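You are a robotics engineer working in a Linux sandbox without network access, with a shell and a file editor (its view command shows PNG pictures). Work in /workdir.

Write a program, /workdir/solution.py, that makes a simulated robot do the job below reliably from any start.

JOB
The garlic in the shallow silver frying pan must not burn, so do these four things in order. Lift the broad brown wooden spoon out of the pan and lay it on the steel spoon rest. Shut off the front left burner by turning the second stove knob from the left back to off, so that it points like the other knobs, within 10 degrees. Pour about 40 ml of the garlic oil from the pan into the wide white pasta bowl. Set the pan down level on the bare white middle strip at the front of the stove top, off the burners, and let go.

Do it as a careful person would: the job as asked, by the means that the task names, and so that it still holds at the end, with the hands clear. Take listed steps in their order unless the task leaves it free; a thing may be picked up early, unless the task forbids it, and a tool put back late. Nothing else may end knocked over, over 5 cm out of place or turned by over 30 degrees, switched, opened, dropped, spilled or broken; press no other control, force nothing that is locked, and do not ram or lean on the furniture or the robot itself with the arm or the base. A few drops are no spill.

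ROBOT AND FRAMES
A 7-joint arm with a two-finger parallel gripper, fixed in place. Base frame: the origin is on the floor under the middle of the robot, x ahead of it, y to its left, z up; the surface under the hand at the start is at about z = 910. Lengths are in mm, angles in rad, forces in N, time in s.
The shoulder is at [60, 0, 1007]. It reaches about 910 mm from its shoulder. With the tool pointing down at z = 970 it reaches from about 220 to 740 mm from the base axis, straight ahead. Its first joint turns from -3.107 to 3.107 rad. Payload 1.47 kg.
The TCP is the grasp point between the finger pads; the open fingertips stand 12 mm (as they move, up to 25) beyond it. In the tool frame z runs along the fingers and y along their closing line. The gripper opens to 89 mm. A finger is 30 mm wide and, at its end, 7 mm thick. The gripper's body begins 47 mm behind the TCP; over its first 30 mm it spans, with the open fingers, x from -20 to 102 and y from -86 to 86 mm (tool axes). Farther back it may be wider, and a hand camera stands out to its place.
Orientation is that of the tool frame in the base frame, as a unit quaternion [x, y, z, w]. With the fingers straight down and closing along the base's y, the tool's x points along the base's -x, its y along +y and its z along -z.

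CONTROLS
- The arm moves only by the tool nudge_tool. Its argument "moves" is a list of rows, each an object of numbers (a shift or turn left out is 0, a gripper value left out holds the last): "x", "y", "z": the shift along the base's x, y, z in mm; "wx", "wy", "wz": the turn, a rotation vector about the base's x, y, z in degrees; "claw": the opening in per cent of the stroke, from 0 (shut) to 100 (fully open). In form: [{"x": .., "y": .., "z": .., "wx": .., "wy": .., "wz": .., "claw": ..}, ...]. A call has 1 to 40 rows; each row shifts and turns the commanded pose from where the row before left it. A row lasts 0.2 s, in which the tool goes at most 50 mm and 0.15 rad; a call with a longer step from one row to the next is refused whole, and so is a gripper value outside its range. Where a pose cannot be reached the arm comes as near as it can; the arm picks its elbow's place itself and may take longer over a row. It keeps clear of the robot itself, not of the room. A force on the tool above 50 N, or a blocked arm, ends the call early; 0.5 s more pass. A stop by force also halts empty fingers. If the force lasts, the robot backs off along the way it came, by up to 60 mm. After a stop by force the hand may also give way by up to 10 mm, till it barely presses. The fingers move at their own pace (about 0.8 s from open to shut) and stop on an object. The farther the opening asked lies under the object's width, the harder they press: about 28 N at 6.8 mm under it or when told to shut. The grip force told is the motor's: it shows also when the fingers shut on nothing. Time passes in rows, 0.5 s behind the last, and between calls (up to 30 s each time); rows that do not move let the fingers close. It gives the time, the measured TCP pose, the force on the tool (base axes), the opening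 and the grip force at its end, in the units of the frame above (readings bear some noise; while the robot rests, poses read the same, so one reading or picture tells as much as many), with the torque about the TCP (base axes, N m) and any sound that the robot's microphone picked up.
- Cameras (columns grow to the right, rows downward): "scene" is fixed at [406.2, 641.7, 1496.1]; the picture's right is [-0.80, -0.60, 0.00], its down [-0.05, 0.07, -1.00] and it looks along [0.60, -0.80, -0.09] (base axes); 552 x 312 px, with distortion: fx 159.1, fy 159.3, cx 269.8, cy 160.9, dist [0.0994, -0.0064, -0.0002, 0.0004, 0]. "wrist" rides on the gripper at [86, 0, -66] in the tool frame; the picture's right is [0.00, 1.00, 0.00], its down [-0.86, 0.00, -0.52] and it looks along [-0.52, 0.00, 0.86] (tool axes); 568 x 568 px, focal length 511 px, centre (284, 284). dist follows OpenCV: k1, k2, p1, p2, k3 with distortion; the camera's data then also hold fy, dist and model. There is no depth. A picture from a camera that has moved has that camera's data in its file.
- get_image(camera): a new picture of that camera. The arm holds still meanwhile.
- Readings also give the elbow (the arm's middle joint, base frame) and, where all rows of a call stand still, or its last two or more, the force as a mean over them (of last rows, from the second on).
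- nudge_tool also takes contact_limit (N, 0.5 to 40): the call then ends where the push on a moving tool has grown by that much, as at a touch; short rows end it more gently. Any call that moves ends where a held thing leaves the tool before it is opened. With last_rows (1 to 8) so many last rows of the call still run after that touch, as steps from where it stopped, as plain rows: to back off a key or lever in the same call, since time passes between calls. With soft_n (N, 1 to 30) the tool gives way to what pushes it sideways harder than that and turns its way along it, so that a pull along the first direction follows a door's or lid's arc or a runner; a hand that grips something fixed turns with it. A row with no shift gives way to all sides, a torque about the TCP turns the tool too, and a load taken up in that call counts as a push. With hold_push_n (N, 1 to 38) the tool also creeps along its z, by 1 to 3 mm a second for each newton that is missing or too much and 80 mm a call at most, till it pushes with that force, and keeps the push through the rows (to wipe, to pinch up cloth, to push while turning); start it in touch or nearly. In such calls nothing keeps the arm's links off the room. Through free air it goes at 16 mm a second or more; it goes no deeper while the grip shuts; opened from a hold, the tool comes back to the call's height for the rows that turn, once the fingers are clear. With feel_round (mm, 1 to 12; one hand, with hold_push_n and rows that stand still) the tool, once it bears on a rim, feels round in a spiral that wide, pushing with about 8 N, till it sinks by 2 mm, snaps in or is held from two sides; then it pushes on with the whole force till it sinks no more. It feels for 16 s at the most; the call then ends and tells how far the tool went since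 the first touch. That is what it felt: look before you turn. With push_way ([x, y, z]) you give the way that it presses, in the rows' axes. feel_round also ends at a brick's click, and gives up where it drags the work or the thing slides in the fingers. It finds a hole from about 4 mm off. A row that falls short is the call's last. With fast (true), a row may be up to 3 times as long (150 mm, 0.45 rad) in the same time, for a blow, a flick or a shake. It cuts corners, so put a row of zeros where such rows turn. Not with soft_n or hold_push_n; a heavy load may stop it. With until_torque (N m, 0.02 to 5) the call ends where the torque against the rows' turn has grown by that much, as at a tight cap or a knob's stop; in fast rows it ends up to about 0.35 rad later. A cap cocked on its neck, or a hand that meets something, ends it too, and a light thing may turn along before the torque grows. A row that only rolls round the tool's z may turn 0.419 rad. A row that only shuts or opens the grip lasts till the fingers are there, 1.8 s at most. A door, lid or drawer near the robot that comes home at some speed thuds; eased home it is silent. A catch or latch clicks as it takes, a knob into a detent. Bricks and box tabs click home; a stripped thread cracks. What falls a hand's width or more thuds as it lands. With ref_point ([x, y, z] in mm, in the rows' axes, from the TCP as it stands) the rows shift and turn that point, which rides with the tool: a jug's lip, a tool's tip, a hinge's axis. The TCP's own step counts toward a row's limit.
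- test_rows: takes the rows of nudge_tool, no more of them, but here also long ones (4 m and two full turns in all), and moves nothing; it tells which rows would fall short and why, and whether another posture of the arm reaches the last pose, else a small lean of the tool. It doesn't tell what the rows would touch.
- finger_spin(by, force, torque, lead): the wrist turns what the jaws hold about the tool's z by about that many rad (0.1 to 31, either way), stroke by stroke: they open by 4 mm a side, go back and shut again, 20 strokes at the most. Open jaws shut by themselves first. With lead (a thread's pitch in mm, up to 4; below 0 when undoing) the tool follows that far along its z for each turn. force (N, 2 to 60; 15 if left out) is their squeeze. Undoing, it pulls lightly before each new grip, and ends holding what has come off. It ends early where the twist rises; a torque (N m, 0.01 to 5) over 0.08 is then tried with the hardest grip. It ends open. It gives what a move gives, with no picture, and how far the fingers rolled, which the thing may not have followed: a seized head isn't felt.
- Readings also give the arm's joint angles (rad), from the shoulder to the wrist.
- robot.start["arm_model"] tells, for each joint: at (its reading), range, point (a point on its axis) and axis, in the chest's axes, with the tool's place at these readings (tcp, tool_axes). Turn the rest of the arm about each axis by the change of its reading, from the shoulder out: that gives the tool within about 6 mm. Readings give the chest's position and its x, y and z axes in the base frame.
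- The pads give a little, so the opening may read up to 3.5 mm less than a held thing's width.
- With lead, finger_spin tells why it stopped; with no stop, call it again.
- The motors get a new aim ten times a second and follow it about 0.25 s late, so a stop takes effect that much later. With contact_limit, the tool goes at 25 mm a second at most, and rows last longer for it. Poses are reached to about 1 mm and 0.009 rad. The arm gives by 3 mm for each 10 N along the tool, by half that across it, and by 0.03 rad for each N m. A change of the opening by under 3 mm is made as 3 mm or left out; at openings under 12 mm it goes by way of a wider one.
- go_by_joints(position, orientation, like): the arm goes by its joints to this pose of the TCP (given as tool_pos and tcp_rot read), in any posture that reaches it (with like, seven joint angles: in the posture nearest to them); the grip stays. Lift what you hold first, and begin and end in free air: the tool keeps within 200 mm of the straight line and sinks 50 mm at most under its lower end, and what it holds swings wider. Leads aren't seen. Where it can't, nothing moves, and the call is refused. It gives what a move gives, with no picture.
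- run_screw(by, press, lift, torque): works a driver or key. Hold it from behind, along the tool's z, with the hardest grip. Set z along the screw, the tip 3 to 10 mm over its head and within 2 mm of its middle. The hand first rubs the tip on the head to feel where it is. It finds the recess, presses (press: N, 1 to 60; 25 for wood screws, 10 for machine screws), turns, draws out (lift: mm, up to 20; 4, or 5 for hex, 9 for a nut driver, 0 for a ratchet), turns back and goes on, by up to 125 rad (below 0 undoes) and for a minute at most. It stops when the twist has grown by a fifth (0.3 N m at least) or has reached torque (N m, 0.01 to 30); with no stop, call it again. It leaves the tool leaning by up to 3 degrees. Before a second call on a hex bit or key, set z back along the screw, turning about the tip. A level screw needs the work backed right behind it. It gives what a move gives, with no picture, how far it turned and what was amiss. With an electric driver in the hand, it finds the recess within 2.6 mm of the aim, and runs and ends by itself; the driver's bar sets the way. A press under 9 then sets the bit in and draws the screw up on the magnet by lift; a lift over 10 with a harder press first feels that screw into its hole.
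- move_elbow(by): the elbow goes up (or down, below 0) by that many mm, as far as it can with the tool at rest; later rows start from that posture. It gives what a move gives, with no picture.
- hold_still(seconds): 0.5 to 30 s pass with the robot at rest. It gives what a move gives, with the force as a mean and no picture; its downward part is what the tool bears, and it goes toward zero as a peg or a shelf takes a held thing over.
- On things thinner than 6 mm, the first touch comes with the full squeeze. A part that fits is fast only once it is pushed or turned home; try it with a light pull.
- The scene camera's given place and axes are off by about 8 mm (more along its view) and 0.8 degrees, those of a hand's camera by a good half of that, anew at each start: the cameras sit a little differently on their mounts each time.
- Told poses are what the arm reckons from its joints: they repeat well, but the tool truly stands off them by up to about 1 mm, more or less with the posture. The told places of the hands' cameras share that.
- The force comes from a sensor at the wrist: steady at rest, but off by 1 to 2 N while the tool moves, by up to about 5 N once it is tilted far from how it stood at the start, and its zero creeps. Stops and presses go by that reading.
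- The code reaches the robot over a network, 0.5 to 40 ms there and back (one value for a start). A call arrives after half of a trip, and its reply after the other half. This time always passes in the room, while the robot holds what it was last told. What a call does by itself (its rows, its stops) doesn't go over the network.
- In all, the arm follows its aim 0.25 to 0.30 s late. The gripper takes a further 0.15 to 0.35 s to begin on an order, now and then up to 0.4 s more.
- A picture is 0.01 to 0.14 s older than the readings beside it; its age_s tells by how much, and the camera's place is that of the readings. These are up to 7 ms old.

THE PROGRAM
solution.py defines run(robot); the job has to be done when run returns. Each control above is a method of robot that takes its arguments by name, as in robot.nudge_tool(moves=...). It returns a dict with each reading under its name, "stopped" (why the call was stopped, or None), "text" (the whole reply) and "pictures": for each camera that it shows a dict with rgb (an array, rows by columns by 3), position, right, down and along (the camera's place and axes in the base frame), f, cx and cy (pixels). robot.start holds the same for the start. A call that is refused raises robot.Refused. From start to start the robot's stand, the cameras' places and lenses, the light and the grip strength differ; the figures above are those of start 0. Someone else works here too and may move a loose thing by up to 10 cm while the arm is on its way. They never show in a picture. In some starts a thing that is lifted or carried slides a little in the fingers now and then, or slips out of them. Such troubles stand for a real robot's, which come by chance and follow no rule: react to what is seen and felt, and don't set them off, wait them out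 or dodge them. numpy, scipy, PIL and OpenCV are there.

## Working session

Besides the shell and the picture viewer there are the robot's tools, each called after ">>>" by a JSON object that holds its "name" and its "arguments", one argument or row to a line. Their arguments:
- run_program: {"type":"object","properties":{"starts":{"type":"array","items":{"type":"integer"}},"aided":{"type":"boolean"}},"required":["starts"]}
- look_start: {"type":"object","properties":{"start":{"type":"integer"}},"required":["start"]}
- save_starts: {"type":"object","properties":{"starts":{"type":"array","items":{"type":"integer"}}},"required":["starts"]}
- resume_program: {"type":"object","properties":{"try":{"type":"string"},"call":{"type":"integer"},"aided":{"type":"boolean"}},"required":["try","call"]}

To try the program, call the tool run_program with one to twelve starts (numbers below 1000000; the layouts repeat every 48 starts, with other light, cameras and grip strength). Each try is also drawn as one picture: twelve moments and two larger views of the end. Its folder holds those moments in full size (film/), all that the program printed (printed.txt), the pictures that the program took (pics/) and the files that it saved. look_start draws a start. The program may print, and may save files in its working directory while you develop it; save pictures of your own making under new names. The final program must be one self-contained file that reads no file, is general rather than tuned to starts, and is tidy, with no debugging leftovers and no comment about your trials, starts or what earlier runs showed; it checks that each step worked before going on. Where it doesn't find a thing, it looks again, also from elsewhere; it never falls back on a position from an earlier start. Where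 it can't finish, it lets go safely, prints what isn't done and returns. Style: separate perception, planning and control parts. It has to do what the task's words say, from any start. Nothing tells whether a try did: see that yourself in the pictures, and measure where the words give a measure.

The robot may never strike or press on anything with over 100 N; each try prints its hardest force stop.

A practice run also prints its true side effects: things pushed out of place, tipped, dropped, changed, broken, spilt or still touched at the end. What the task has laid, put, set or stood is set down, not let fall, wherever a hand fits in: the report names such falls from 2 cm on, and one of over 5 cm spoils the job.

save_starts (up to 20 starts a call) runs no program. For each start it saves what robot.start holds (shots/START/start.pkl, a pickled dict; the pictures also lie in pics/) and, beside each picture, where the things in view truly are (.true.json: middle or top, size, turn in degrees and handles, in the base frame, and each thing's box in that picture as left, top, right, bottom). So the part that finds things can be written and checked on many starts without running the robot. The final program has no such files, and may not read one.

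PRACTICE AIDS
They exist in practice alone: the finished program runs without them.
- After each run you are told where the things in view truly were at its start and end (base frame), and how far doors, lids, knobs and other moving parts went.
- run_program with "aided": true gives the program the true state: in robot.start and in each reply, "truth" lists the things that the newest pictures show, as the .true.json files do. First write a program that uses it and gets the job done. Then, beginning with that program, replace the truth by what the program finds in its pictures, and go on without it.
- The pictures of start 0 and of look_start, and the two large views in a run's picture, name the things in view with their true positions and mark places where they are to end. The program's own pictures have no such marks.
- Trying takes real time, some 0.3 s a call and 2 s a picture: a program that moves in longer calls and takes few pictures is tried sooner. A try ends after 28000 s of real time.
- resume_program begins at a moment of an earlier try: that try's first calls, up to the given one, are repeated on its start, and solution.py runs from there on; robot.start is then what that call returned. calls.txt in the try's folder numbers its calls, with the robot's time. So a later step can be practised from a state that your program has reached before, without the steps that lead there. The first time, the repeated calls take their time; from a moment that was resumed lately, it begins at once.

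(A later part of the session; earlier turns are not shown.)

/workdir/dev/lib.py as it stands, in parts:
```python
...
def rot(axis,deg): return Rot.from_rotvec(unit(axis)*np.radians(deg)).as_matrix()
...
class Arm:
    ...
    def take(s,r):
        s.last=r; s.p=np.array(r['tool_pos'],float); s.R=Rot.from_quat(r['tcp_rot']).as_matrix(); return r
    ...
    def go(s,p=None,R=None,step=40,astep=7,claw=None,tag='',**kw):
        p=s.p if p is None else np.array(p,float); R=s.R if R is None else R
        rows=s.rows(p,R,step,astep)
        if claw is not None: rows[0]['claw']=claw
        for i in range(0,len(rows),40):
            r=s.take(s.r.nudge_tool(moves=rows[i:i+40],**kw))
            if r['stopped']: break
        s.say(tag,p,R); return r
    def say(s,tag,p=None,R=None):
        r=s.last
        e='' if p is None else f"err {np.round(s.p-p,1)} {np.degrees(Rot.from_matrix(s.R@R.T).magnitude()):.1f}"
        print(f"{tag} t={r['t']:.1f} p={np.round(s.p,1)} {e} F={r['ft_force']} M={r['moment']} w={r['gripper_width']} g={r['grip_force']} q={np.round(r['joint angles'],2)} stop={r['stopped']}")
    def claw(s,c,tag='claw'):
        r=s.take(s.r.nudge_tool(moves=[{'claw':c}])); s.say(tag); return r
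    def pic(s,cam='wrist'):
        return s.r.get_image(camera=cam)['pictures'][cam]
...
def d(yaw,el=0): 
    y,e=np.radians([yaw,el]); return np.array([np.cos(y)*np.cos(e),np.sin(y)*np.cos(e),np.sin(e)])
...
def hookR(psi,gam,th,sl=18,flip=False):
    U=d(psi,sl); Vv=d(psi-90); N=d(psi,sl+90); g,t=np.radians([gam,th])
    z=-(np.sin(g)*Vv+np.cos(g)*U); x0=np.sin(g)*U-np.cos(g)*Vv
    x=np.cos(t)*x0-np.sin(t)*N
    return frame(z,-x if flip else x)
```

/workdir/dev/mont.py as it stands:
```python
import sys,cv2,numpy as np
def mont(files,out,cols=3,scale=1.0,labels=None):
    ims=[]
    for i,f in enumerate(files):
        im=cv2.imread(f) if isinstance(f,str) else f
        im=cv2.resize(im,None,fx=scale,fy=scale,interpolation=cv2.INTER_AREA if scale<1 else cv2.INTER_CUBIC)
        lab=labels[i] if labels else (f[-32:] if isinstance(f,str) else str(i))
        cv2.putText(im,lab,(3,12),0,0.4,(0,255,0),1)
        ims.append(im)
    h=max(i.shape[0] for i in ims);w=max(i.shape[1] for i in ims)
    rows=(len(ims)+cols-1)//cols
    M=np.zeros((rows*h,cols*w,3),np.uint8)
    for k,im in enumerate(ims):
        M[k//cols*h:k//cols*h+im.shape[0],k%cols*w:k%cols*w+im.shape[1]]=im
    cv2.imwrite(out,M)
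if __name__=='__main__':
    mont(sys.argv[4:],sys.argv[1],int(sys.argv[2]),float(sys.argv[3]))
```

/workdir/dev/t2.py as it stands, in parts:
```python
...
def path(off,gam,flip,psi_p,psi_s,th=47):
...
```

View /workdir/pics/m.png

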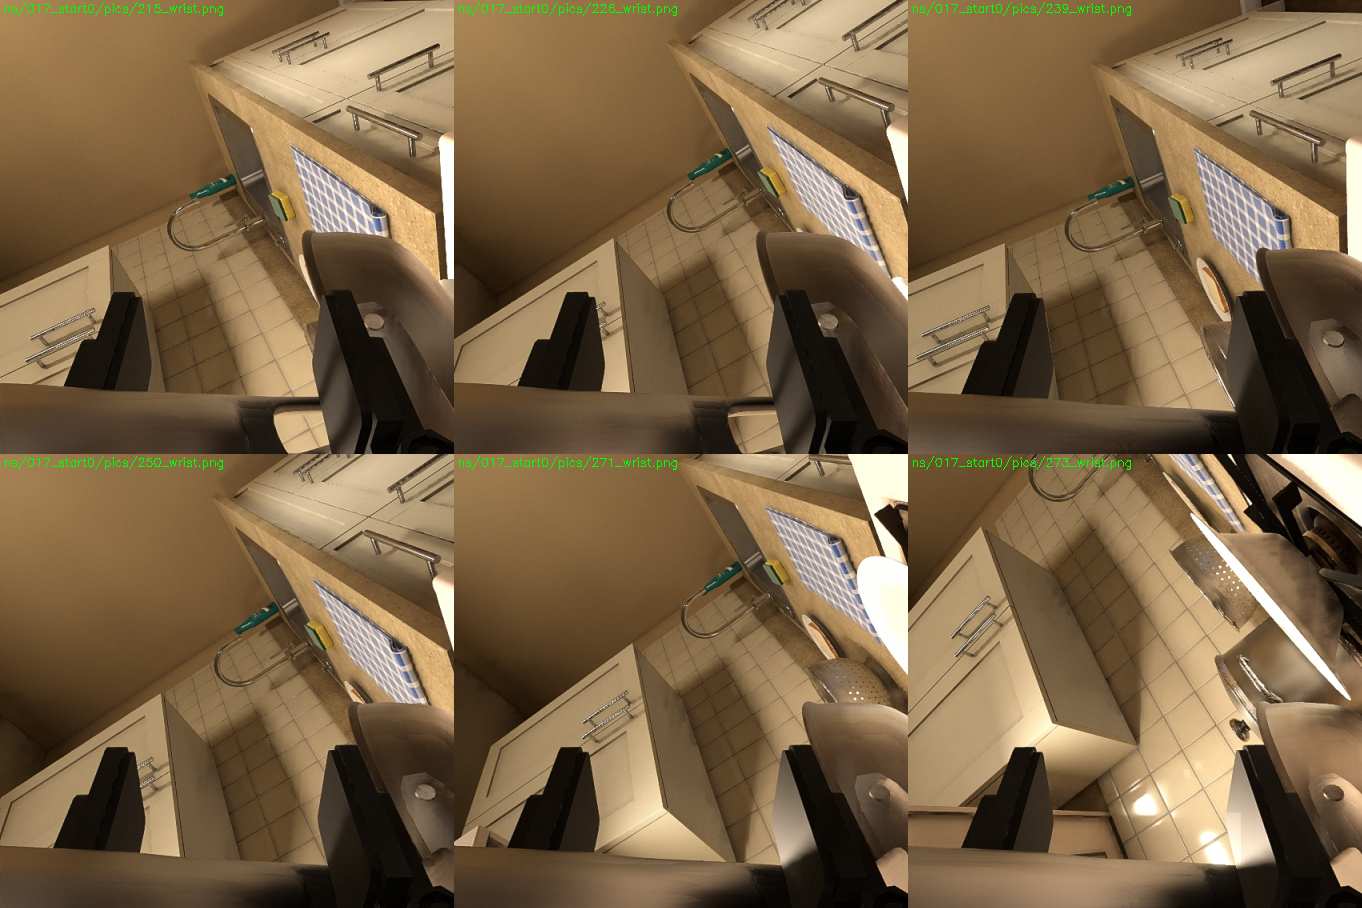

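```bash
cd /workdir; sed -n 150,166p runs/017_start0/calls.txt; cat >> dev/lib.py <<'EOF'
def sf(yaw,tilt=0,roll=0): return rot(d(yaw),-roll)@np.column_stack([d(yaw,tilt),d(yaw+90),d(yaw,tilt+90)])
def panpose(a,tag='pan'):
    t=[t for t in a.last.get('truth',[]) if t['name']=='frying pan']
    if not t: print('no pan'); return
    t=t[0]; c=np.array(t['centre']); h=np.array(t['handles'][0])-c
    pitch=np.degrees(np.arcsin(h[2]/np.linalg.norm(h)))-10.9
    S=sf(t['yaw'],pitch); o=c-S@[101.5,0,44]
    print(f"  {tag} o={o.round(0)} yaw={t['yaw']} pitch={pitch:.1f} tilt={t['tilt']} tcp in pan={(S.T@(a.p-o)).round(1)}")
    return o,S
EOF
cat > solution.py <<'EOF'
import sys; sys.path.insert(0,'/workdir/dev')
from lib import *
def run(robot):
    a=Arm(robot); a.say('s')
    o,S=panpose(a)
    oT=a.R.T@(o-a.p); ST=a.R.T@S
    def cen(c,S,**k):
        R=S@ST.T; return a.go(np.array(c)-R@oT,R,**k)
    def put(lip,yaw,tilt,**k):
        S=sf(yaw,tilt); return cen(np.array(lip)-S@[-135,0,46],S,**k)
    L=np.array([61.5,-469,0])+10*d(70)
    for b in (15,20,22,24,26,28,30,32,34,36,38,40):
        put(L+[0,0,1025],70,b,step=3,astep=0.5); a.take(robot.hold_still(seconds=1)); panpose(a)
EOF
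```

```text
150 152.1 s nudge_tool
151 152.9 s nudge_tool
152 152.9 s get_image
153 155.6 s nudge_tool
154 156.4 s nudge_tool
155 157.1 s nudge_tool
156 157.9 s nudge_tool
157 158.7 s nudge_tool
158 159.4 s nudge_tool
159 160.2 s nudge_tool
160 160.9 s nudge_tool
161 161.7 s nudge_tool
162 162.4 s nudge_tool
163 163.2 s nudge_tool
164 163.2 s get_image
165 165.1 s nudge_tool
166 165.9 s nudge_tool
```

>>> {"name": "resume_program", "arguments": {
  "try": "017_start0",
  "call": 152,
  "aided": true
}}

```text
start 0: the program ran to its end; ended at 194 s after 24 calls; force stops 0; side effects: frying pan tipped; frying pan is still touched; picture: runs/018_start0/film.png
truly, at the start (base frame, mm): wooden spoon middle [369.0, -452.0, 985.0], turned 147.0 degrees; spoon rest middle [252.0, -711.0, 930.0], turned -91.0 degrees; front left burner knob middle [485.0, -303.0, 838.0], turned to 90.0 degrees (shut 0.0, open 165.0); frying pan middle [408.0, -429.0, 978.0], turned 152.0 degrees; pasta bowl middle [62.0, -469.0, 956.0], turned 180.0 degrees; stove middle strip top [281.0, -435.0, 914.0], turned 180.0 degrees; burner grate middle [62.0, -472.0, 922.0], turned 180.0 degrees; stock pot lid middle [62.0, -699.0, 1094.0], turned -90.0 degrees; stock pot middle [62.0, -699.0, 1003.0], turned -90.0 degrees; burner grate middle [62.0, -696.0, 922.0], turned 0.0 degrees; oven knob middle [283.0, -303.0, 838.0], turned to 0.0 degrees (shut 0.0, open 265.0); burner grate middle [500.0, -472.0, 922.0], turned -180.0 degrees
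truly, at the end (base frame, mm): wooden spoon middle [248.0, -663.0, 943.0], turned 89.0 degrees; spoon rest middle [252.0, -711.0, 930.0], turned -91.0 degrees; front left burner knob middle [485.0, -303.0, 838.0], turned to -0.0 degrees (shut 0.0, open 165.0); frying pan middle [133.0, -301.0, 1156.0], turned 74.0 degrees; pasta bowl middle [62.0, -469.0, 956.0], turned -180.0 degrees; stove middle strip top [281.0, -435.0, 914.0], turned 180.0 degrees; burner grate middle [62.0, -472.0, 922.0], turned -180.0 degrees; oven knob middle [283.0, -303.0, 838.0], turned to 0.0 degrees (shut 0.0, open 265.0)
truly, parts that move: front left burner knob turns from 0 (shut) to 165 (open) degrees: 90 at the start, -0 to 90 on the way, -0 at the end; oven knob turns from 0 (shut) to 265 (open) degrees: 0 at the start, 0 to 0 on the way, 0 at the end; back left burner knob turns from 0 (shut) to 165 (open) degrees: 0 at the start, 0 to 0 on the way, 0 at the end
2, -8.9] M=[1.29, -0.59, 0.44] w=49.2 g=14.9 q=[-0.2  -0.22 -0.15  2.06 -0.64  2.48 -1.84] stop=None
  pan o=[ 114. -327. 1034.] yaw=70.0 pitch=21.5 tilt=22 tcp in pan=[192.8  11.5  59.1]
 t=167.8 p=[ 155.2 -179.7 1170. ] err [ 0.  -0.4 -0. ] 1.6 F=[-0.5, 3.3, -9.4] M=[1.27, -0.39, 0.46] w=53.6 g=10.3 q=[-0.2  -0.22 -0.17  2.03 -0.66  2.5  -1.93] stop=None
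  pan o=[ 129. -336. 1013.] yaw=75.0 pitch=28.2 tilt=29 tcp in pan=[212.9  15.9  63.5]
 t=171.6 p=[ 153.1 -184.6 1180.8] err [-0.3 -0.3  0.6] 0.8 F=[-0.5, 2.9, -8.8] M=[1.27, -0.42, 0.44] w=50.0 g=16.6 q=[-0.2  -0.22 -0.18  2.   -0.69  2.51 -1.98] stop=None
  pan o=[ 125. -341. 1023.] yaw=74.0 pitch=28.1 tilt=29 tcp in pan=[214.6  15.8  63.9]
 t=174.4 p=[ 150.7 -189.8 1189.7] err [-0.7 -0.3 -0.5] 0.4 F=[-0.5, 2.9, -9.1] M=[1.35, -0.42, 0.4] w=50.0 g=15.9 q=[-0.2  -0.22 -0.19  1.97 -0.71  2.52 -2.03] stop=None
  pan o=[ 124. -343. 1028.] yaw=74.0 pitch=29.8 tilt=30 tcp in pan=[214.1  16.1  63.2]
 t=177.5 p=[ 149.4 -195.3 1200.5] err [-0.  -0.2  0.5] 0.3 F=[-0.3, 3.1, -9.1] M=[1.27, -0.4, 0.42] w=50.0 g=16.2 q=[-0.2  -0.22 -0.21  1.93 -0.74  2.54 -2.1 ] stop=None
  pan o=[ 124. -342. 1032.] yaw=74.0 pitch=32.4 tilt=33 tcp in pan=[214.3  15.2  62.9]
 t=180.4 p=[ 147.3 -200.4 1209.8] err [0.  0.6 0.2] 0.4 F=[-0.4, 2.9, -8.9] M=[1.24, -0.43, 0.4] w=50.0 g=16.1 q=[-0.2  -0.21 -0.22  1.9  -0.76  2.55 -2.16] stop=None
  pan o=[ 122. -342. 1038.] yaw=74.0 pitch=33.7 tilt=34 tcp in pan=[214.   15.   63.7]
 t=183.4 p=[ 144.9 -207.  1218.7] err [-0.1  0.2 -0.2] 0.4 F=[-0.6, 2.8, -8.8] M=[1.16, -0.37, 0.38] w=50.0 g=16.9 q=[-0.2  -0.21 -0.24  1.86 -0.79  2.56 -2.23] stop=None
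  pan o=[ 122. -342. 1042.] yaw=74.0 pitch=35.8 tilt=36 tcp in pan=[214.1  16.1  63.7]
 t=186.5 p=[ 142.5 -214.8 1227.9] err [-0.1 -1.1 -0.1] 0.2 F=[-0.4, 2.8, -9.3] M=[1.07, -0.28, 0.39] w=50.0 g=16.3 q=[-0.21 -0.2  -0.26  1.82 -0.81  2.56 -2.3 ] stop=None
  pan o=[ 122. -344. 1046.] yaw=74.0 pitch=37.9 tilt=38 tcp in pan=[214.3  16.4  63.5]
 t=189.6 p=[ 140.8 -219.9 1236.9] err [0.6 0.6 0. ] 0.3 F=[-0.5, 2.8, -9.0] M=[1.01, -0.29, 0.38] w=50.0 g=15.5 q=[-0.21 -0.19 -0.27  1.79 -0.84  2.57 -2.37] stop=None
  pan o=[ 123. -344. 1051.] yaw=75.0 pitch=39.9 tilt=41 tcp in pan=[214.4  15.1  63.1]
 t=192.4 p=[ 137.2 -227.3 1245. ] err [-0.4  0.3 -0.5] 0.4 F=[-0.7, 2.8, -8.7] M=[0.94, -0.3, 0.37] w=49.6 g=14.0 q=[-0.22 -0.18 -0.29  1.75 -0.86  2.57 -2.44] stop=None
  pan o=[ 120. -346. 1056.] yaw=74.0 pitch=41.5 tilt=42 tcp in pan=[214.2  16.1  63.3]
```

```bash
cd /workdir; cut -c1-170 runs/018_start0/printed.txt
```

```text
s t=152.9 p=[ 162.6 -156.8 1108.3]  F=[-0.1, 3.1, -8.9] M=[1.49, -0.64, 0.45] w=50.0 g=14.8 q=[-0.2  -0.16 -0.1   2.2  -0.56  2.4  -1.52] stop=None
  pan o=[ 111. -330. 1019.] yaw=70.0 pitch=9.3 tilt=11 tcp in pan=[192.8  11.1  58.8]
 t=155.8 p=[ 161.9 -162.2 1122.6] err [ 0.2 -0.8  0.4] 0.3 F=[-0.2, 3.0, -8.8] M=[1.4, -0.62, 0.43] w=50.0 g=14.8 q=[-0.2  -0.18 -0.12  2.16 -0.58  2.42 -1.64] stop=None
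  pan o=[ 113. -328. 1017.] yaw=70.0 pitch=14.4 tilt=15 tcp in pan=[193.4  10.9  59.1]
 t=160.1 p=[ 157.8 -170.6 1148.9] err [-0.6 -0.1 -0.2] 0.3 F=[-0.4, 2.8, -8.9] M=[1.33, -0.62, 0.42] w=50.0 g=14.7 q=[-0.2  -0.21 -0.14  2.09 -0.62  2.47 -1.78] stop=None
  pan o=[ 112. -327. 1029.] yaw=70.0 pitch=19.5 tilt=20 tcp in pan=[193.5  10.7  58.9]
 t=163.9 p=[ 157.4 -174.4 1159.5] err [ 0.6  0.3 -0.2] 0.3 F=[-0.5, 3.2, -8.9] M=[1.29, -0.59, 0.44] w=49.2 g=14.9 q=[-0.2  -0.22 -0.15  2.06 -0.64  2.48 -1.84] stop=None
  pan o=[ 114. -327. 1034.] yaw=70.0 pitch=21.5 tilt=22 tcp in pan=[192.8  11.5  59.1]
 t=167.8 p=[ 155.2 -179.7 1170. ] err [ 0.  -0.4 -0. ] 1.6 F=[-0.5, 3.3, -9.4] M=[1.27, -0.39, 0.46] w=53.6 g=10.3 q=[-0.2  -0.22 -0.17  2.03 -0.66  2.5  -1.93] stop=None
  pan o=[ 129. -336. 1013.] yaw=75.0 pitch=28.2 tilt=29 tcp in pan=[212.9  15.9  63.5]
 t=171.6 p=[ 153.1 -184.6 1180.8] err [-0.3 -0.3  0.6] 0.8 F=[-0.5, 2.9, -8.8] M=[1.27, -0.42, 0.44] w=50.0 g=16.6 q=[-0.2  -0.22 -0.18  2.   -0.69  2.51 -1.98] stop=None
  pan o=[ 125. -341. 1023.] yaw=74.0 pitch=28.1 tilt=29 tcp in pan=[214.6  15.8  63.9]
 t=174.4 p=[ 150.7 -189.8 1189.7] err [-0.7 -0.3 -0.5] 0.4 F=[-0.5, 2.9, -9.1] M=[1.35, -0.42, 0.4] w=50.0 g=15.9 q=[-0.2  -0.22 -0.19  1.97 -0.71  2.52 -2.03] stop=None
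  pan o=[ 124. -343. 1028.] yaw=74.0 pitch=29.8 tilt=30 tcp in pan=[214.1  16.1  63.2]
 t=177.5 p=[ 149.4 -195.3 1200.5] err [-0.  -0.2  0.5] 0.3 F=[-0.3, 3.1, -9.1] M=[1.27, -0.4, 0.42] w=50.0 g=16.2 q=[-0.2  -0.22 -0.21  1.93 -0.74  2.54 -2.1 ] stop=None
  pan o=[ 124. -342. 1032.] yaw=74.0 pitch=32.4 tilt=33 tcp in pan=[214.3  15.2  62.9]
 t=180.4 p=[ 147.3 -200.4 1209.8] err [0.  0.6 0.2] 0.4 F=[-0.4, 2.9, -8.9] M=[1.24, -0.43, 0.4] w=50.0 g=16.1 q=[-0.2  -0.21 -0.22  1.9  -0.76  2.55 -2.16] stop=None
  pan o=[ 122. -342. 1038.] yaw=74.0 pitch=33.7 tilt=34 tcp in pan=[214.   15.   63.7]
 t=183.4 p=[ 144.9 -207.  1218.7] err [-0.1  0.2 -0.2] 0.4 F=[-0.6, 2.8, -8.8] M=[1.16, -0.37, 0.38] w=50.0 g=16.9 q=[-0.2  -0.21 -0.24  1.86 -0.79  2.56 -2.23] stop=None
  pan o=[ 122. -342. 1042.] yaw=74.0 pitch=35.8 tilt=36 tcp in pan=[214.1  16.1  63.7]
 t=186.5 p=[ 142.5 -214.8 1227.9] err [-0.1 -1.1 -0.1] 0.2 F=[-0.4, 2.8, -9.3] M=[1.07, -0.28, 0.39] w=50.0 g=16.3 q=[-0.21 -0.2  -0.26  1.82 -0.81  2.56 -2.3 ] stop=None
  pan o=[ 122. -344. 1046.] yaw=74.0 pitch=37.9 tilt=38 tcp in pan=[214.3  16.4  63.5]
 t=189.6 p=[ 140.8 -219.9 1236.9] err [0.6 0.6 0. ] 0.3 F=[-0.5, 2.8, -9.0] M=[1.01, -0.29, 0.38] w=50.0 g=15.5 q=[-0.21 -0.19 -0.27  1.79 -0.84  2.57 -2.37] stop=None
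  pan o=[ 123. -344. 1051.] yaw=75.0 pitch=39.9 tilt=41 tcp in pan=[214.4  15.1  63.1]
 t=192.4 p=[ 137.2 -227.3 1245. ] err [-0.4  0.3 -0.5] 0.4 F=[-0.7, 2.8, -8.7] M=[0.94, -0.3, 0.37] w=49.6 g=14.0 q=[-0.22 -0.18 -0.29  1.75 -0.86  2.57 -2.44] stop=None
  pan o=[ 120. -346. 1056.] yaw=74.0 pitch=41.5 tilt=42 tcp in pan=[214.2  16.1  63.3]
```

```bash
cd /workdir; cat > dev/exp_grip.py <<'EOF'
import sys; sys.path.insert(0,'/workdir/dev')
from lib import *
HU=[140,160,180,200,220,240,260,280,300,333]; HH=[43,51,57.5,63,69,73,76,79,81,82]
def exp(robot,u,th,gam,deep=4,te=9):
    a=Arm(robot)
    h=lambda u: np.interp(u,HU,HH); sl=np.degrees(np.arctan((h(u+30)-h(u-30))/60))
    H=lambda th: hookR(152,gam,th,sl=sl,flip=True)
    G=np.array([497,-477,934.])+sf(152)@[u,0,(h(u+30)+h(u-30))/2]+H(th)[:,2]*deep
    w=(te+30*np.sin(np.radians(th)))/np.cos(np.radians(th)); print('w',w,'sl',sl)
    R=H(45)
    a.go(G-R[:,2]*100+[0,0,80],R,claw=90)
    a.go(G-R[:,2]*60,R); a.pic()
    a.go(G,R,step=10,tag='in',contact_limit=5); a.pic(); panpose(a)
    a.go(G,H(th),astep=3,claw=w/0.89,tag='twist'); panpose(a)
    a.go(G+[0,0,20],H(th+3),step=3,astep=1,tag='lift'); panpose(a)
    a.go(G+[0,0,70],step=6,astep=1,tag='lift'); a.take(robot.hold_still(seconds=2)); a.pic()
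    o,S=panpose(a)
    oT=a.R.T@(o-a.p); ST=a.R.T@S
    def cen(c,S,**k):
        R=S@ST.T; return a.go(np.array(c)-R@oT,R,**k)
    def put(lip,yaw,tilt,**k):
        S=sf(yaw,tilt); return cen(np.array(lip)-S@[-135,0,46],S,**k)
    cen([300,-400,1005],sf(100),step=8,astep=2); panpose(a)
    L=np.array([61.5,-469,0])+10*d(70)
    put(L+[0,0,1050],70,0,step=8,astep=2); panpose(a); a.pic()
    for b in (15,22,28,34,40,46):
        put(L+[0,0,1020],70,b,step=5,astep=1); a.take(robot.hold_still(seconds=1)); panpose(a)
    put(L+[0,0,1050],70,0,step=8,astep=2); panpose(a)
    cen([250,-620,1090],sf(80),step=8,astep=2); panpose(a); a.pic()
EOF
cat > solution.py <<'EOF'
import sys; sys.path.insert(0,'/workdir/dev')
from exp_grip import *
def run(robot): exp(robot,228,58,72)
EOF
```

```text
(no output)
```

>>> {"name": "resume_program", "arguments": {
  "try": "015_start0",
  "call": 43,
  "aided": true
}}

```text
start 0: the program ran to its end; ended at 130 s after 30 calls; force stops 0; side effects: none; picture: runs/019_start0/film.png
truly, at the start (base frame, mm): wooden spoon middle [369.0, -452.0, 985.0], turned 147.0 degrees; spoon rest middle [252.0, -711.0, 930.0], turned -91.0 degrees; front left burner knob middle [485.0, -303.0, 838.0], turned to 90.0 degrees (shut 0.0, open 165.0); frying pan middle [408.0, -429.0, 978.0], turned 152.0 degrees; pasta bowl middle [62.0, -469.0, 956.0], turned 180.0 degrees; stove middle strip top [281.0, -435.0, 914.0], turned 180.0 degrees; burner grate middle [62.0, -472.0, 922.0], turned 180.0 degrees; stock pot lid middle [62.0, -699.0, 1094.0], turned -90.0 degrees; stock pot middle [62.0, -699.0, 1003.0], turned -90.0 degrees; burner grate middle [62.0, -696.0, 922.0], turned 0.0 degrees; oven knob middle [283.0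, -303.0, 838.0], turned to 0.0 degrees (shut 0.0, open 265.0); burner grate middle [500.0, -472.0, 922.0], turned -180.0 degrees
truly, at the end (base frame, mm): spoon rest middle [252.0, -711.0, 930.0], turned -91.0 degrees; frying pan middle [436.0, -389.0, 978.0], turned 137.0 degrees; pasta bowl middle [62.0, -469.0, 956.0], turned 180.0 degrees; oven knob middle [283.0, -303.0, 838.0], turned to 0.0 degrees (shut 0.0, open 265.0); front right burner knob middle [81.0, -303.0, 838.0], turned to 0.0 degrees (shut 0.0, open 165.0); burner grate middle [62.0, -472.0, 922.0], turned 180.0 degrees; burner grate middle [500.0, -472.0, 922.0], turned 180.0 degrees
truly, parts that move: front left burner knob turns from 0 (shut) to 165 (open) degrees: 90 at the start, -0 to 90 on the way, -0 at the end; oven knob turns from 0 (shut) to 265 (open) degrees: 0 at the start, 0 to 0 on the way, 0 at the end; back left burner knob turns from 0 (shut) to 165 (open) degrees: 0 at the start, 0 to 0 on the way, 0 at the end; front right burner knob turns from 0 (shut) to 165 (open) degrees: 0 at the start, 0 to 0 on the way, 0 at the end; back right burner knob turns from 0 (shut) to 165 (open) degrees: 0 at the start, 0 to 0 on the way, 0 at the end
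2.8, 1.7] M=[0.18, -0.23, 0.26] w=65.2 g=0.0 q=[-2.42 -1.96  1.08  1.95 -2.97 -1.44 -1.66] stop=None
  pan o=[ 510. -458.  933.] yaw=137.0 pitch=0.5 tilt=0 tcp in pan=[383.5 -55.8 144.3]
 t=99.0 p=[ 228.1 -124.8 1078.8] err [ 23.7 -20.7   0.9] 11.1 F=[0.3, 2.9, 1.6] M=[0.11, -0.25, 0.41] w=65.2 g=0.1 q=[-2.53 -2.02  1.04  2.01 -3.06 -1.58 -1.74] stop=None
  pan o=[ 510. -458.  933.] yaw=137.0 pitch=0.5 tilt=0 tcp in pan=[434.6 -51.4 141.8]
 t=103.4 p=[ 198.  -122.4 1145.5] err [ 0.5  0.7 -0.2] 0.5 F=[0.0, 3.3, 1.6] M=[0.02, -0.24, 0.48] w=65.2 g=0.2 q=[-2.86 -1.98  0.66  1.98 -3.06 -1.59 -2.29] stop=None
  pan o=[ 510. -458.  933.] yaw=137.0 pitch=0.5 tilt=0 tcp in pan=[458.8 -32.7 208.2]
 t=107.5 p=[ 191.  -140.4 1187.7] err [-0.3 -0.4 -1.2] 0.2 F=[-0.2, 3.2, 1.3] M=[-0.01, -0.2, 0.46] w=65.2 g=0.0 q=[-2.96 -1.83  0.6   1.87 -3.06 -1.57 -2.43] stop=None
  pan o=[ 510. -458.  933.] yaw=137.0 pitch=0.5 tilt=0 tcp in pan=[452.2 -14.8 250.3]
 t=111.3 p=[ 184.2 -158.4 1223.7] err [-0.5  0.  -0.2] 0.2 F=[-0.3, 3.3, 1.3] M=[-0.03, -0.21, 0.48] w=65.2 g=0.1 q=[-3.03 -1.69  0.58  1.75 -3.06 -1.57 -2.54] stop=None
  pan o=[ 510. -458.  933.] yaw=137.0 pitch=0.5 tilt=0 tcp in pan=[445.2   3.  286.5]
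 t=114.6 p=[ 180.5 -169.3 1240.7] err [  3.7  10.8 -15.9] 2.5 F=[-0.4, 3.3, 1.0] M=[-0.05, -0.16, 0.47] w=65.2 g=0.0 q=[-3.05 -1.6   0.59  1.68 -3.07 -1.58 -2.57] stop=None
  pan o=[ 510. -458.  933.] yaw=137.0 pitch=0.5 tilt=0 tcp in pan=[440.6  13.5 303.5]
 t=117.1 p=[ 178.9 -172.4 1244. ] err [ 11.2  32.5 -42.8] 8.1 F=[-0.3, 3.3, 1.3] M=[-0.05, -0.2, 0.49] w=65.2 g=0.1 q=[-3.05 -1.59  0.59  1.67 -3.07 -1.58 -2.57] stop=None
  pan o=[ 510. -458.  933.] yaw=137.0 pitch=0.5 tilt=0 tcp in pan=[439.6  16.9 307. ]
 t=119.5 p=[ 176.8 -175.  1246.1] err [ 19.1  57.5 -67.9] 13.1 F=[-0.3, 3.2, 1.2] M=[-0.05, -0.19, 0.46] w=65.2 g=0.0 q=[-3.05 -1.57  0.6   1.67 -3.07 -1.57 -2.58] stop=None
  pan o=[ 510. -458.  933.] yaw=137.0 pitch=0.5 tilt=0 tcp in pan=[439.4  20.1 309. ]
 t=125.2 p=[ 196.7 -126.2 1126.3] err [ -7.7 -22.1  48.4] 9.8 F=[0.0, 3.3, 1.5] M=[0.04, -0.23, 0.48] w=65.2 g=0.0 q=[-2.81 -2.02  0.75  2.02 -3.06 -1.58 -2.14] stop=None
  pan o=[ 510. -458.  933.] yaw=137.0 pitch=0.5 tilt=0 tcp in pan=[457.1 -29.  189.1]
 t=130.0 p=[ 256.4 -269.2 1147.6] err [-45.8 109.4 -16.3] 5.8 F=[0.2, 3.3, 1.8] M=[0.08, -0.27, 0.46] w=65.2 g=0.1 q=[-3.06 -1.69  1.    1.46 -3.06 -1.61 -1.71] stop=None
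  pan o=[ 510. -458.  933.] yaw=137.0 pitch=0.5 tilt=0 tcp in pan=[316.1  34.9 211.7]
```

```bash
cd /workdir; cut -c1-200 runs/019_start0/printed.txt;  python3 dev/mont.py pics/m.png 3 0.8 $(ls runs/019_start0/pics/*wrist.png | tail -6)
```

```text
w 64.99375510443024 sl 12.452952793832207
 t=59.2 p=[ 339.5 -282.2 1092.2] err [26.5 -6.5  2.7] 117.9 F=[2.2, 0.6, 1.6] M=[0.21, 0.03, -0.32] w=80.4 g=0.1 q=[ 0.38 -0.52 -0.44  2.61 -1.57  1.69 -3.06] stop=None
 t=60.0 p=[ 339.5 -282.3 1091.4] err [33.7 32.7 84.6] 117.9 F=[1.9, 0.8, 1.7] M=[0.22, 0.02, -0.28] w=80.4 g=0.0 q=[ 0.37 -0.51 -0.44  2.61 -1.57  1.69 -3.06] stop=None
in t=60.8 p=[ 339.5 -282.  1090.2] err [44.5 91.9 87.4] 117.5 F=[2.0, 0.7, 1.8] M=[0.24, 0.02, -0.28] w=80.4 g=0.0 q=[ 0.37 -0.51 -0.44  2.61 -1.57  1.69 -3.06] stop=None
  pan o=[ 497. -476.  933.] yaw=152.0 pitch=0.5 tilt=0 tcp in pan=[232.  -97.6 155. ]
twist t=68.3 p=[ 334.7 -300.8 1024.3] err [39.7 73.1 21.5] 87.7 F=[2.0, 1.0, 1.7] M=[0.24, -0.03, -0.28] w=65.2 g=0.0 q=[-0.54 -0.22  0.33  2.67 -1.57  1.45 -3.06] stop=None
  pan o=[ 497. -476.  933.] yaw=152.0 pitch=0.5 tilt=0 tcp in pan=[226.8 -78.8  89.2]
lift t=83.4 p=[ 324.7 -346.4  975.2] err [ 29.7  27.5 -47.6] 58.8 F=[2.5, 0.8, 2.0] M=[0.3, -0.02, -0.39] w=65.2 g=0.0 q=[-1.96 -1.17  1.47  2.7  -1.6   0.38 -3.06] stop=None
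  pan o=[ 497. -476.  933.] yaw=152.0 pitch=0.5 tilt=0 tcp in pan=[213.8 -33.8  40.2]
lift t=87.6 p=[ 293.4 -374.  1071.7] err [-1.6 -0.1 -1.1] 0.4 F=[2.2, 0.8, -0.9] M=[0.27, -0.12, -0.39] w=65.6 g=0.6 q=[-2.06 -1.28  1.14  2.6  -2.11  0.08 -2.82] stop=None
  pan o=[ 495. -478.  949.] yaw=155.0 pitch=11.6 tilt=11 tcp in pan=[246.8  -9.5  73.9]
 t=96.5 p=[ 268.5 -156.5 1080.8] err [ 2.  -1.2  1.9] 0.4 F=[0.8, 2.8, 1.7] M=[0.18, -0.23, 0.26] w=65.2 g=0.0 q=[-2.42 -1.96  1.08  1.95 -2.97 -1.44 -1.66] stop=None
  pan o=[ 510. -458.  933.] yaw=137.0 pitch=0.5 tilt=0 tcp in pan=[383.5 -55.8 144.3]
 t=99.0 p=[ 228.1 -124.8 1078.8] err [ 23.7 -20.7   0.9] 11.1 F=[0.3, 2.9, 1.6] M=[0.11, -0.25, 0.41] w=65.2 g=0.1 q=[-2.53 -2.02  1.04  2.01 -3.06 -1.58 -1.74] stop=None
  pan o=[ 510. -458.  933.] yaw=137.0 pitch=0.5 tilt=0 tcp in pan=[434.6 -51.4 141.8]
 t=103.4 p=[ 198.  -122.4 1145.5] err [ 0.5  0.7 -0.2] 0.5 F=[0.0, 3.3, 1.6] M=[0.02, -0.24, 0.48] w=65.2 g=0.2 q=[-2.86 -1.98  0.66  1.98 -3.06 -1.59 -2.29] stop=None
  pan o=[ 510. -458.  933.] yaw=137.0 pitch=0.5 tilt=0 tcp in pan=[458.8 -32.7 208.2]
 t=107.5 p=[ 191.  -140.4 1187.7] err [-0.3 -0.4 -1.2] 0.2 F=[-0.2, 3.2, 1.3] M=[-0.01, -0.2, 0.46] w=65.2 g=0.0 q=[-2.96 -1.83  0.6   1.87 -3.06 -1.57 -2.43] stop=None
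  pan o=[ 510. -458.  933.] yaw=137.0 pitch=0.5 tilt=0 tcp in pan=[452.2 -14.8 250.3]
 t=111.3 p=[ 184.2 -158.4 1223.7] err [-0.5  0.  -0.2] 0.2 F=[-0.3, 3.3, 1.3] M=[-0.03, -0.21, 0.48] w=65.2 g=0.1 q=[-3.03 -1.69  0.58  1.75 -3.06 -1.57 -2.54] stop=None
  pan o=[ 510. -458.  933.] yaw=137.0 pitch=0.5 tilt=0 tcp in pan=[445.2   3.  286.5]
 t=114.6 p=[ 180.5 -169.3 1240.7] err [  3.7  10.8 -15.9] 2.5 F=[-0.4, 3.3, 1.0] M=[-0.05, -0.16, 0.47] w=65.2 g=0.0 q=[-3.05 -1.6   0.59  1.68 -3.07 -1.58 -2.57] stop=None
  pan o=[ 510. -458.  933.] yaw=137.0 pitch=0.5 tilt=0 tcp in pan=[440.6  13.5 303.5]
 t=117.1 p=[ 178.9 -172.4 1244. ] err [ 11.2  32.5 -42.8] 8.1 F=[-0.3, 3.3, 1.3] M=[-0.05, -0.2, 0.49] w=65.2 g=0.1 q=[-3.05 -1.59  0.59  1.67 -3.07 -1.58 -2.57] stop=None
  pan o=[ 510. -458.  933.] yaw=137.0 pitch=0.5 tilt=0 tcp in pan=[439.6  16.9 307. ]
 t=119.5 p=[ 176.8 -175.  1246.1] err [ 19.1  57.5 -67.9] 13.1 F=[-0.3, 3.2, 1.2] M=[-0.05, -0.19, 0.46] w=65.2 g=0.0 q=[-3.05 -1.57  0.6   1.67 -3.07 -1.57 -2.58] stop=None
  pan o=[ 510. -458.  933.] yaw=137.0 pitch=0.5 tilt=0 tcp in pan=[439.4  20.1 309. ]
 t=125.2 p=[ 196.7 -126.2 1126.3] err [ -7.7 -22.1  48.4] 9.8 F=[0.0, 3.3, 1.5] M=[0.04, -0.23, 0.48] w=65.2 g=0.0 q=[-2.81 -2.02  0.75  2.02 -3.06 -1.58 -2.14] stop=None
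  pan o=[ 510. -458.  933.] yaw=137.0 pitch=0.5 tilt=0 tcp in pan=[457.1 -29.  189.1]
 t=130.0 p=[ 256.4 -269.2 1147.6] err [-45.8 109.4 -16.3] 5.8 F=[0.2, 3.3, 1.8] M=[0.08, -0.27, 0.46] w=65.2 g=0.1 q=[-3.06 -1.69  1.    1.46 -3.06 -1.61 -1.71] stop=None
  pan o=[ 510. -458.  933.] yaw=137.0 pitch=0.5 tilt=0 tcp in pan=[316.1  34.9 211.7]
```

View /workdir/pics/m.png

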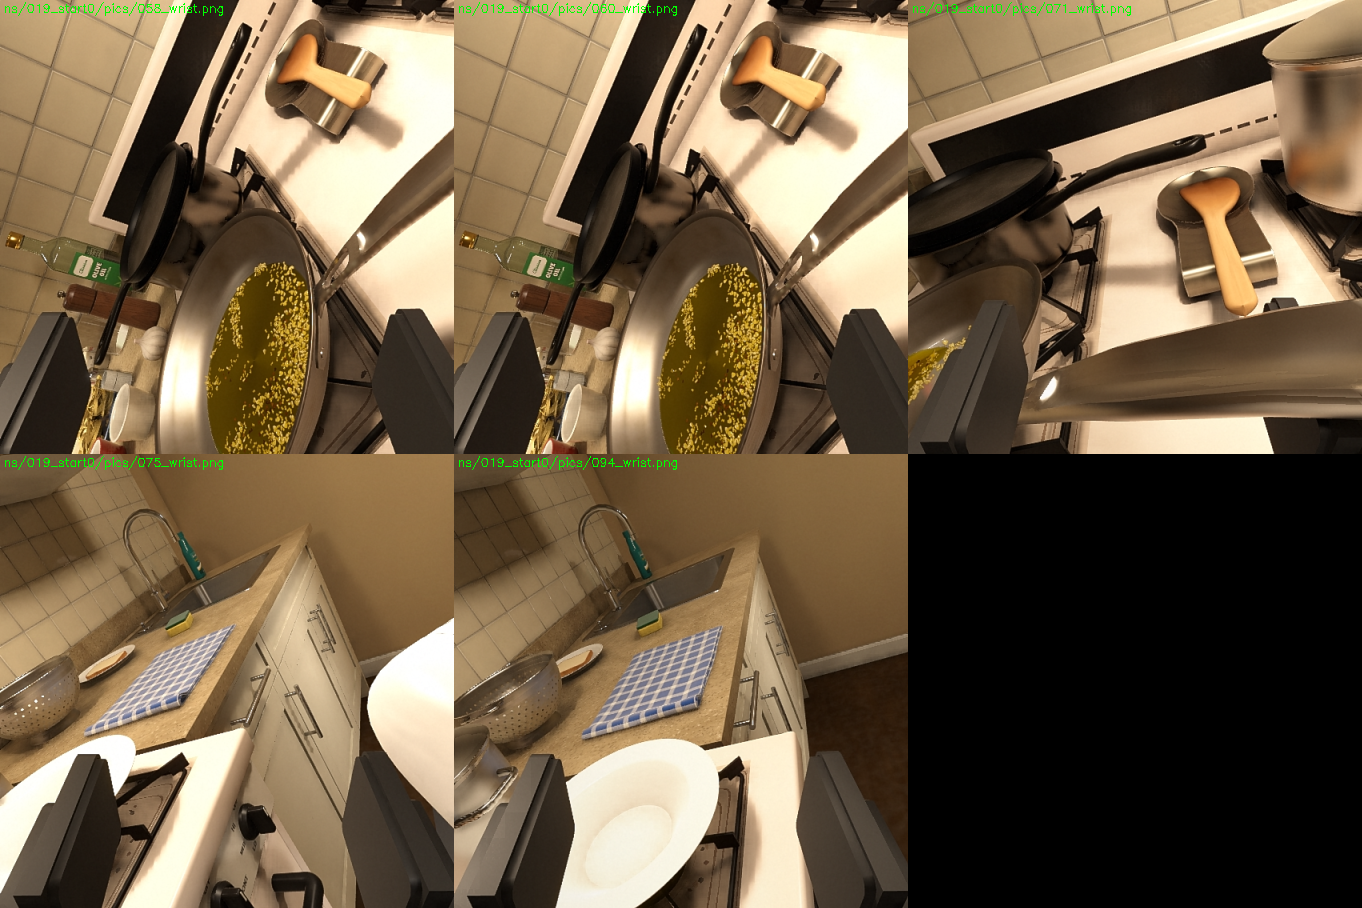

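```bash
cd /workdir; python3 - <<'EOF'
s=open('dev/exp_grip.py').read()
s=s.replace("a.go(G-R[:,2]*100+[0,0,80],R,claw=90)","a.claw(90); jgo(a,G-R[:,2]*100+[0,0,80],R,like=[-0.3,-0.3,-0.1,2.6,-1.6,1.4,1.2])")
open('dev/exp_grip.py','w').write(s)
EOF
```

```text
(no output)
```

>>> {"name": "resume_program", "arguments": {
  "try": "015_start0",
  "call": 43,
  "aided": true
}}

```text
start 0: the program ran to its end; ended at 127 s after 29 calls; force stops 0; side effects: frying pan is still touched; picture: runs/020_start0/film.png
truly, at the start (base frame, mm): wooden spoon middle [369.0, -452.0, 985.0], turned 147.0 degrees; spoon rest middle [252.0, -711.0, 930.0], turned -91.0 degrees; front left burner knob middle [485.0, -303.0, 838.0], turned to 90.0 degrees (shut 0.0, open 165.0); frying pan middle [408.0, -429.0, 978.0], turned 152.0 degrees; pasta bowl middle [62.0, -469.0, 956.0], turned 180.0 degrees; stove middle strip top [281.0, -435.0, 914.0], turned 180.0 degrees; burner grate middle [62.0, -472.0, 922.0], turned 180.0 degrees; stock pot lid middle [62.0, -699.0, 1094.0], turned -90.0 degrees; stock pot middle [62.0, -699.0, 1003.0], turned -90.0 degrees; burner grate middle [62.0, -696.0, 922.0], turned 0.0 degrees; oven knob middle [283.0, -303.0, 838.0], turned to 0.0 degrees (shut 0.0, open 265.0); burner grate middle [500.0, -472.0, 922.0], turned -180.0 degrees
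truly, at the end (base frame, mm): wooden spoon middle [248.0, -663.0, 943.0], turned 89.0 degrees; spoon rest middle [252.0, -711.0, 930.0], turned -91.0 degrees; front left burner knob middle [485.0, -303.0, 838.0], turned to -0.0 degrees (shut 0.0, open 165.0); frying pan middle [137.0, -461.0, 1065.0], turned 31.0 degrees; pasta bowl middle [40.0, -513.0, 961.0], turned 153.0 degrees; stove middle strip top [281.0, -435.0, 914.0], turned 180.0 degrees; burner grate middle [500.0, -472.0, 922.0], turned 180.0 degrees; oven knob middle [283.0, -303.0, 838.0], turned to 0.0 degrees (shut 0.0, open 265.0); burner grate middle [62.0, -473.0, 922.0], turned 180.0 degrees; saucepan middle [425.0, -684.0, 993.0], turned 155.0 degrees; cast iron griddle middle [552.0, -699.0, 1027.0], turned 30.0 degrees; stock pot lid middle [49.0, -743.0, 1094.0], turned -76.0 degrees; back left burner knob middle [585.0, -303.0, 838.0], turned to 0.0 degrees (shut 0.0, open 165.0); burner grate middle [500.0, -696.0, 922.0], turned 0.0 degrees
truly, parts that move: front left burner knob turns from 0 (shut) to 165 (open) degrees: 90 at the start, -0 to 90 on the way, -0 at the end; oven knob turns from 0 (shut) to 265 (open) degrees: 0 at the start, 0 to 0 on the way, 0 at the end; back left burner knob turns from 0 (shut) to 165 (open) degrees: 0 at the start, 0 to 0 on the way, 0 at the end; hood light knob turns from 0 (shut) to 90 (open) degrees: 90 at the start, 90 to 90 on the way, 90 at the end
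 2.25  1.86] stop=None
  pan o=[ 300. -400. 1006.] yaw=100.0 pitch=0.1 tilt=4 tcp in pan=[231.8  10.4  67.9]
 t=87.8 p=[ 179.9 -111.1 1068.2] err [-1.1  0.1 -2.8] 0.8 F=[-0.6, 3.7, -9.0] M=[1.94, -0.85, 0.47] w=69.2 g=14.7 q=[-0.3   0.01  0.05  2.22 -0.36  2.4   2.15] stop=None
  pan o=[ 109. -331. 1000.] yaw=70.0 pitch=0.1 tilt=2 tcp in pan=[231.2   9.   67.9]
 t=91.4 p=[ 176.1 -127.4 1135.7] err [1.2 0.7 0.4] 0.9 F=[-0.4, 3.2, -9.0] M=[1.76, -0.73, 0.46] w=69.2 g=14.9 q=[-0.3  -0.11  0.02  2.09 -0.46  2.53  1.78] stop=None
  pan o=[ 117. -327. 1013.] yaw=71.0 pitch=14.4 tilt=14 tcp in pan=[231.9   8.7  67.1]
 t=95.3 p=[ 168.5 -143.5 1177.5] err [-0.7  0.2  0.5] 0.2 F=[0.1, 2.9, -9.0] M=[1.59, -0.67, 0.43] w=69.2 g=14.5 q=[-0.3  -0.15 -0.02  1.99 -0.56  2.61  1.54] stop=None
  pan o=[ 112. -325. 1029.] yaw=70.0 pitch=21.7 tilt=22 tcp in pan=[231.8   9.8  67.6]
 t=99.0 p=[ 162.4 -161.2 1211.2] err [-0.5 -0.3  0.3] 0.3 F=[-0.6, 3.3, -9.3] M=[1.55, -0.67, 0.44] w=69.2 g=14.9 q=[-0.31 -0.15 -0.06  1.89 -0.66  2.66  1.32] stop=None
  pan o=[ 112. -327. 1042.] yaw=70.0 pitch=28.1 tilt=28 tcp in pan=[231.8   9.8  67.8]
 t=102.7 p=[ 156.3 -182.1 1242.5] err [ 0.8 -0.9 -0.2] 0.2 F=[-0.6, 2.7, -9.4] M=[1.34, -0.57, 0.37] w=66.4 g=15.1 q=[-0.31 -0.14 -0.1   1.79 -0.78  2.69  1.08] stop=None
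  pan o=[ 110. -333. 1059.] yaw=70.0 pitch=33.0 tilt=33 tcp in pan=[232.6   8.4  67.7]
 t=106.9 p=[ 146.9 -203.9 1271.8] err [-0.1  0.7 -0.3] 0.7 F=[-0.3, 2.5, -9.5] M=[1.18, -0.6, 0.39] w=59.2 g=10.2 q=[-0.33 -0.12 -0.15  1.68 -0.9   2.7   0.82] stop=None
  pan o=[ 104. -349. 1043.] yaw=68.0 pitch=41.2 tilt=42 tcp in pan=[264.5  15.5  72.7]
 t=110.2 p=[ 138.9 -226.9 1294.2] err [ 1.4  3.8 -4.5] 0.7 F=[0.2, 4.2, -1.0] M=[-0.08, -0.19, 0.44] w=64.8 g=1.2 q=[-0.35 -0.08 -0.19  1.59 -1.01  2.69  0.6 ] stop=stopped in row 7: the held thing left the tool; the commanded pose is now the measured one
  pan o=[  85. -402. 1015.] yaw=69.0 pitch=42.2 tilt=42 tcp in pan=[322.6  11.9  83.8]
 t=118.7 p=[ 180.4 -111.  1070. ] err [-0.6  0.2 -1. ] 0.2 F=[-0.2, 3.5, 0.1] M=[-0.01, -0.21, 0.47] w=64.3 g=0.2 q=[-0.28 -0.    0.04  2.21 -0.36  2.4   2.16] stop=None
  pan o=[  86. -395.  977.] yaw=70.0 pitch=3.2 tilt=2 tcp in pan=[303.7   8.6  75.7]
 t=127.0 p=[ 284.7 -387.4 1156.4] err [ 4.3  2.3 -0.6] 0.7 F=[4.3, 7.0, 1.4] M=[-0.08, -0.15, 0.44] w=65.6 g=1.3 q=[-0.46  0.48 -0.13  1.41 -1.12  2.29  1.38] stop=None
  pan o=[  66. -504.  991.] yaw=31.0 pitch=18.3 tilt=18 tcp in pan=[286.4 -13.   79.2]
```

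```bash
cd /workdir; cut -c1-200 runs/020_start0/printed.txt;  python3 dev/mont.py pics/m.png 3 0.8 $(ls runs/020_start0/pics/*wrist.png | tail -6)
```

```text
w 64.99375510443024 sl 12.452952793832207
claw t=58.5 p=[ 347.7 -284.3 1096. ]  F=[2.1, 0.7, 1.9] M=[0.25, 0.03, -0.31] w=80.4 g=0.1 q=[-0.12 -0.46 -0.04  2.62 -1.52  1.44 -2.33] stop=None
jgo t=63.1 p=[ 312.9 -275.9 1089.6] err [-0.1 -0.2  0.1] 0.2 F=[1.9, 1.0, 1.6] M=[0.22, -0.02, -0.27] w=80.4 g=0.2 q=[-0.2  -0.46  0.08  2.67 -1.46  1.56  1.22] stop=None
 t=64.3 p=[ 306.  -314.7 1006.2] err [ 0.2  0.3 -0.6] 0.3 F=[2.2, 0.9, 1.6] M=[0.23, -0.02, -0.29] w=80.4 g=0.1 q=[-0.26 -0.24 -0.01  2.72 -1.6   1.46  1.48] stop=None
in t=67.3 p=[ 294.7 -374.1 1003.3] err [-0.3 -0.2  0.5] 0.5 F=[2.0, 1.1, 1.6] M=[0.21, -0.02, -0.27] w=80.4 g=0.1 q=[-0.37 -0.19 -0.13  2.68 -1.79  1.34  1.49] stop=None
  pan o=[ 497. -476.  933.] yaw=152.0 pitch=0.5 tilt=0 tcp in pan=[227.5   4.7  68.2]
twist t=68.9 p=[ 295.4 -374.6 1002.3] err [ 0.4 -0.7 -0.5] 0.6 F=[2.0, 1.0, 2.0] M=[0.28, -0.03, -0.27] w=65.2 g=0.0 q=[-0.36 -0.18 -0.13  2.67 -1.8   1.35  1.74] stop=None
  pan o=[ 497. -476.  933.] yaw=152.0 pitch=0.5 tilt=0 tcp in pan=[226.7   4.8  67.2]
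lift t=71.4 p=[ 294.  -373.7 1021.2] err [-1.   0.2 -1.6] 2.7 F=[1.5, 1.6, -5.9] M=[0.81, 1.18, -0.2] w=69.6 g=14.1 q=[-0.37 -0.26 -0.13  2.67 -1.78  1.33  1.66] stop=None
  pan o=[ 497. -477.  938.] yaw=151.0 pitch=3.9 tilt=3 tcp in pan=[232.5   8.4  67.4]
lift t=74.6 p=[ 295.7 -373.8 1074.8] err [0.7 0.1 2. ] 2.7 F=[1.9, 0.7, -8.6] M=[1.16, 1.84, -0.27] w=69.2 g=14.3 q=[-0.37 -0.39 -0.13  2.64 -1.75  1.31  1.55] stop=None
  pan o=[ 500. -480. 1003.] yaw=150.0 pitch=1.2 tilt=3 tcp in pan=[232.1  10.1  67. ]
 t=83.2 p=[ 249.1 -173.5 1074. ] err [-0.7 -0.3  2. ] 0.6 F=[0.2, 2.3, -8.6] M=[2.02, 0.28, 0.24] w=69.2 g=14.1 q=[-0.21  0.01  0.17  2.2  -0.76  2.25  1.86] stop=None
  pan o=[ 300. -400. 1006.] yaw=100.0 pitch=0.1 tilt=4 tcp in pan=[231.8  10.4  67.9]
 t=87.8 p=[ 179.9 -111.1 1068.2] err [-1.1  0.1 -2.8] 0.8 F=[-0.6, 3.7, -9.0] M=[1.94, -0.85, 0.47] w=69.2 g=14.7 q=[-0.3   0.01  0.05  2.22 -0.36  2.4   2.15] stop=None
  pan o=[ 109. -331. 1000.] yaw=70.0 pitch=0.1 tilt=2 tcp in pan=[231.2   9.   67.9]
 t=91.4 p=[ 176.1 -127.4 1135.7] err [1.2 0.7 0.4] 0.9 F=[-0.4, 3.2, -9.0] M=[1.76, -0.73, 0.46] w=69.2 g=14.9 q=[-0.3  -0.11  0.02  2.09 -0.46  2.53  1.78] stop=None
  pan o=[ 117. -327. 1013.] yaw=71.0 pitch=14.4 tilt=14 tcp in pan=[231.9   8.7  67.1]
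 t=95.3 p=[ 168.5 -143.5 1177.5] err [-0.7  0.2  0.5] 0.2 F=[0.1, 2.9, -9.0] M=[1.59, -0.67, 0.43] w=69.2 g=14.5 q=[-0.3  -0.15 -0.02  1.99 -0.56  2.61  1.54] stop=None
  pan o=[ 112. -325. 1029.] yaw=70.0 pitch=21.7 tilt=22 tcp in pan=[231.8   9.8  67.6]
 t=99.0 p=[ 162.4 -161.2 1211.2] err [-0.5 -0.3  0.3] 0.3 F=[-0.6, 3.3, -9.3] M=[1.55, -0.67, 0.44] w=69.2 g=14.9 q=[-0.31 -0.15 -0.06  1.89 -0.66  2.66  1.32] stop=None
  pan o=[ 112. -327. 1042.] yaw=70.0 pitch=28.1 tilt=28 tcp in pan=[231.8   9.8  67.8]
 t=102.7 p=[ 156.3 -182.1 1242.5] err [ 0.8 -0.9 -0.2] 0.2 F=[-0.6, 2.7, -9.4] M=[1.34, -0.57, 0.37] w=66.4 g=15.1 q=[-0.31 -0.14 -0.1   1.79 -0.78  2.69  1.08] stop=None
  pan o=[ 110. -333. 1059.] yaw=70.0 pitch=33.0 tilt=33 tcp in pan=[232.6   8.4  67.7]
 t=106.9 p=[ 146.9 -203.9 1271.8] err [-0.1  0.7 -0.3] 0.7 F=[-0.3, 2.5, -9.5] M=[1.18, -0.6, 0.39] w=59.2 g=10.2 q=[-0.33 -0.12 -0.15  1.68 -0.9   2.7   0.82] stop=None
  pan o=[ 104. -349. 1043.] yaw=68.0 pitch=41.2 tilt=42 tcp in pan=[264.5  15.5  72.7]
 t=110.2 p=[ 138.9 -226.9 1294.2] err [ 1.4  3.8 -4.5] 0.7 F=[0.2, 4.2, -1.0] M=[-0.08, -0.19, 0.44] w=64.8 g=1.2 q=[-0.35 -0.08 -0.19  1.59 -1.01  2.69  0.6 ] stop=stopped in row 7: the held thing le
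  pan o=[  85. -402. 1015.] yaw=69.0 pitch=42.2 tilt=42 tcp in pan=[322.6  11.9  83.8]
 t=118.7 p=[ 180.4 -111.  1070. ] err [-0.6  0.2 -1. ] 0.2 F=[-0.2, 3.5, 0.1] M=[-0.01, -0.21, 0.47] w=64.3 g=0.2 q=[-0.28 -0.    0.04  2.21 -0.36  2.4   2.16] stop=None
  pan o=[  86. -395.  977.] yaw=70.0 pitch=3.2 tilt=2 tcp in pan=[303.7   8.6  75.7]
 t=127.0 p=[ 284.7 -387.4 1156.4] err [ 4.3  2.3 -0.6] 0.7 F=[4.3, 7.0, 1.4] M=[-0.08, -0.15, 0.44] w=65.6 g=1.3 q=[-0.46  0.48 -0.13  1.41 -1.12  2.29  1.38] stop=None
  pan o=[  66. -504.  991.] yaw=31.0 pitch=18.3 tilt=18 tcp in pan=[286.4 -13.   79.2]
```

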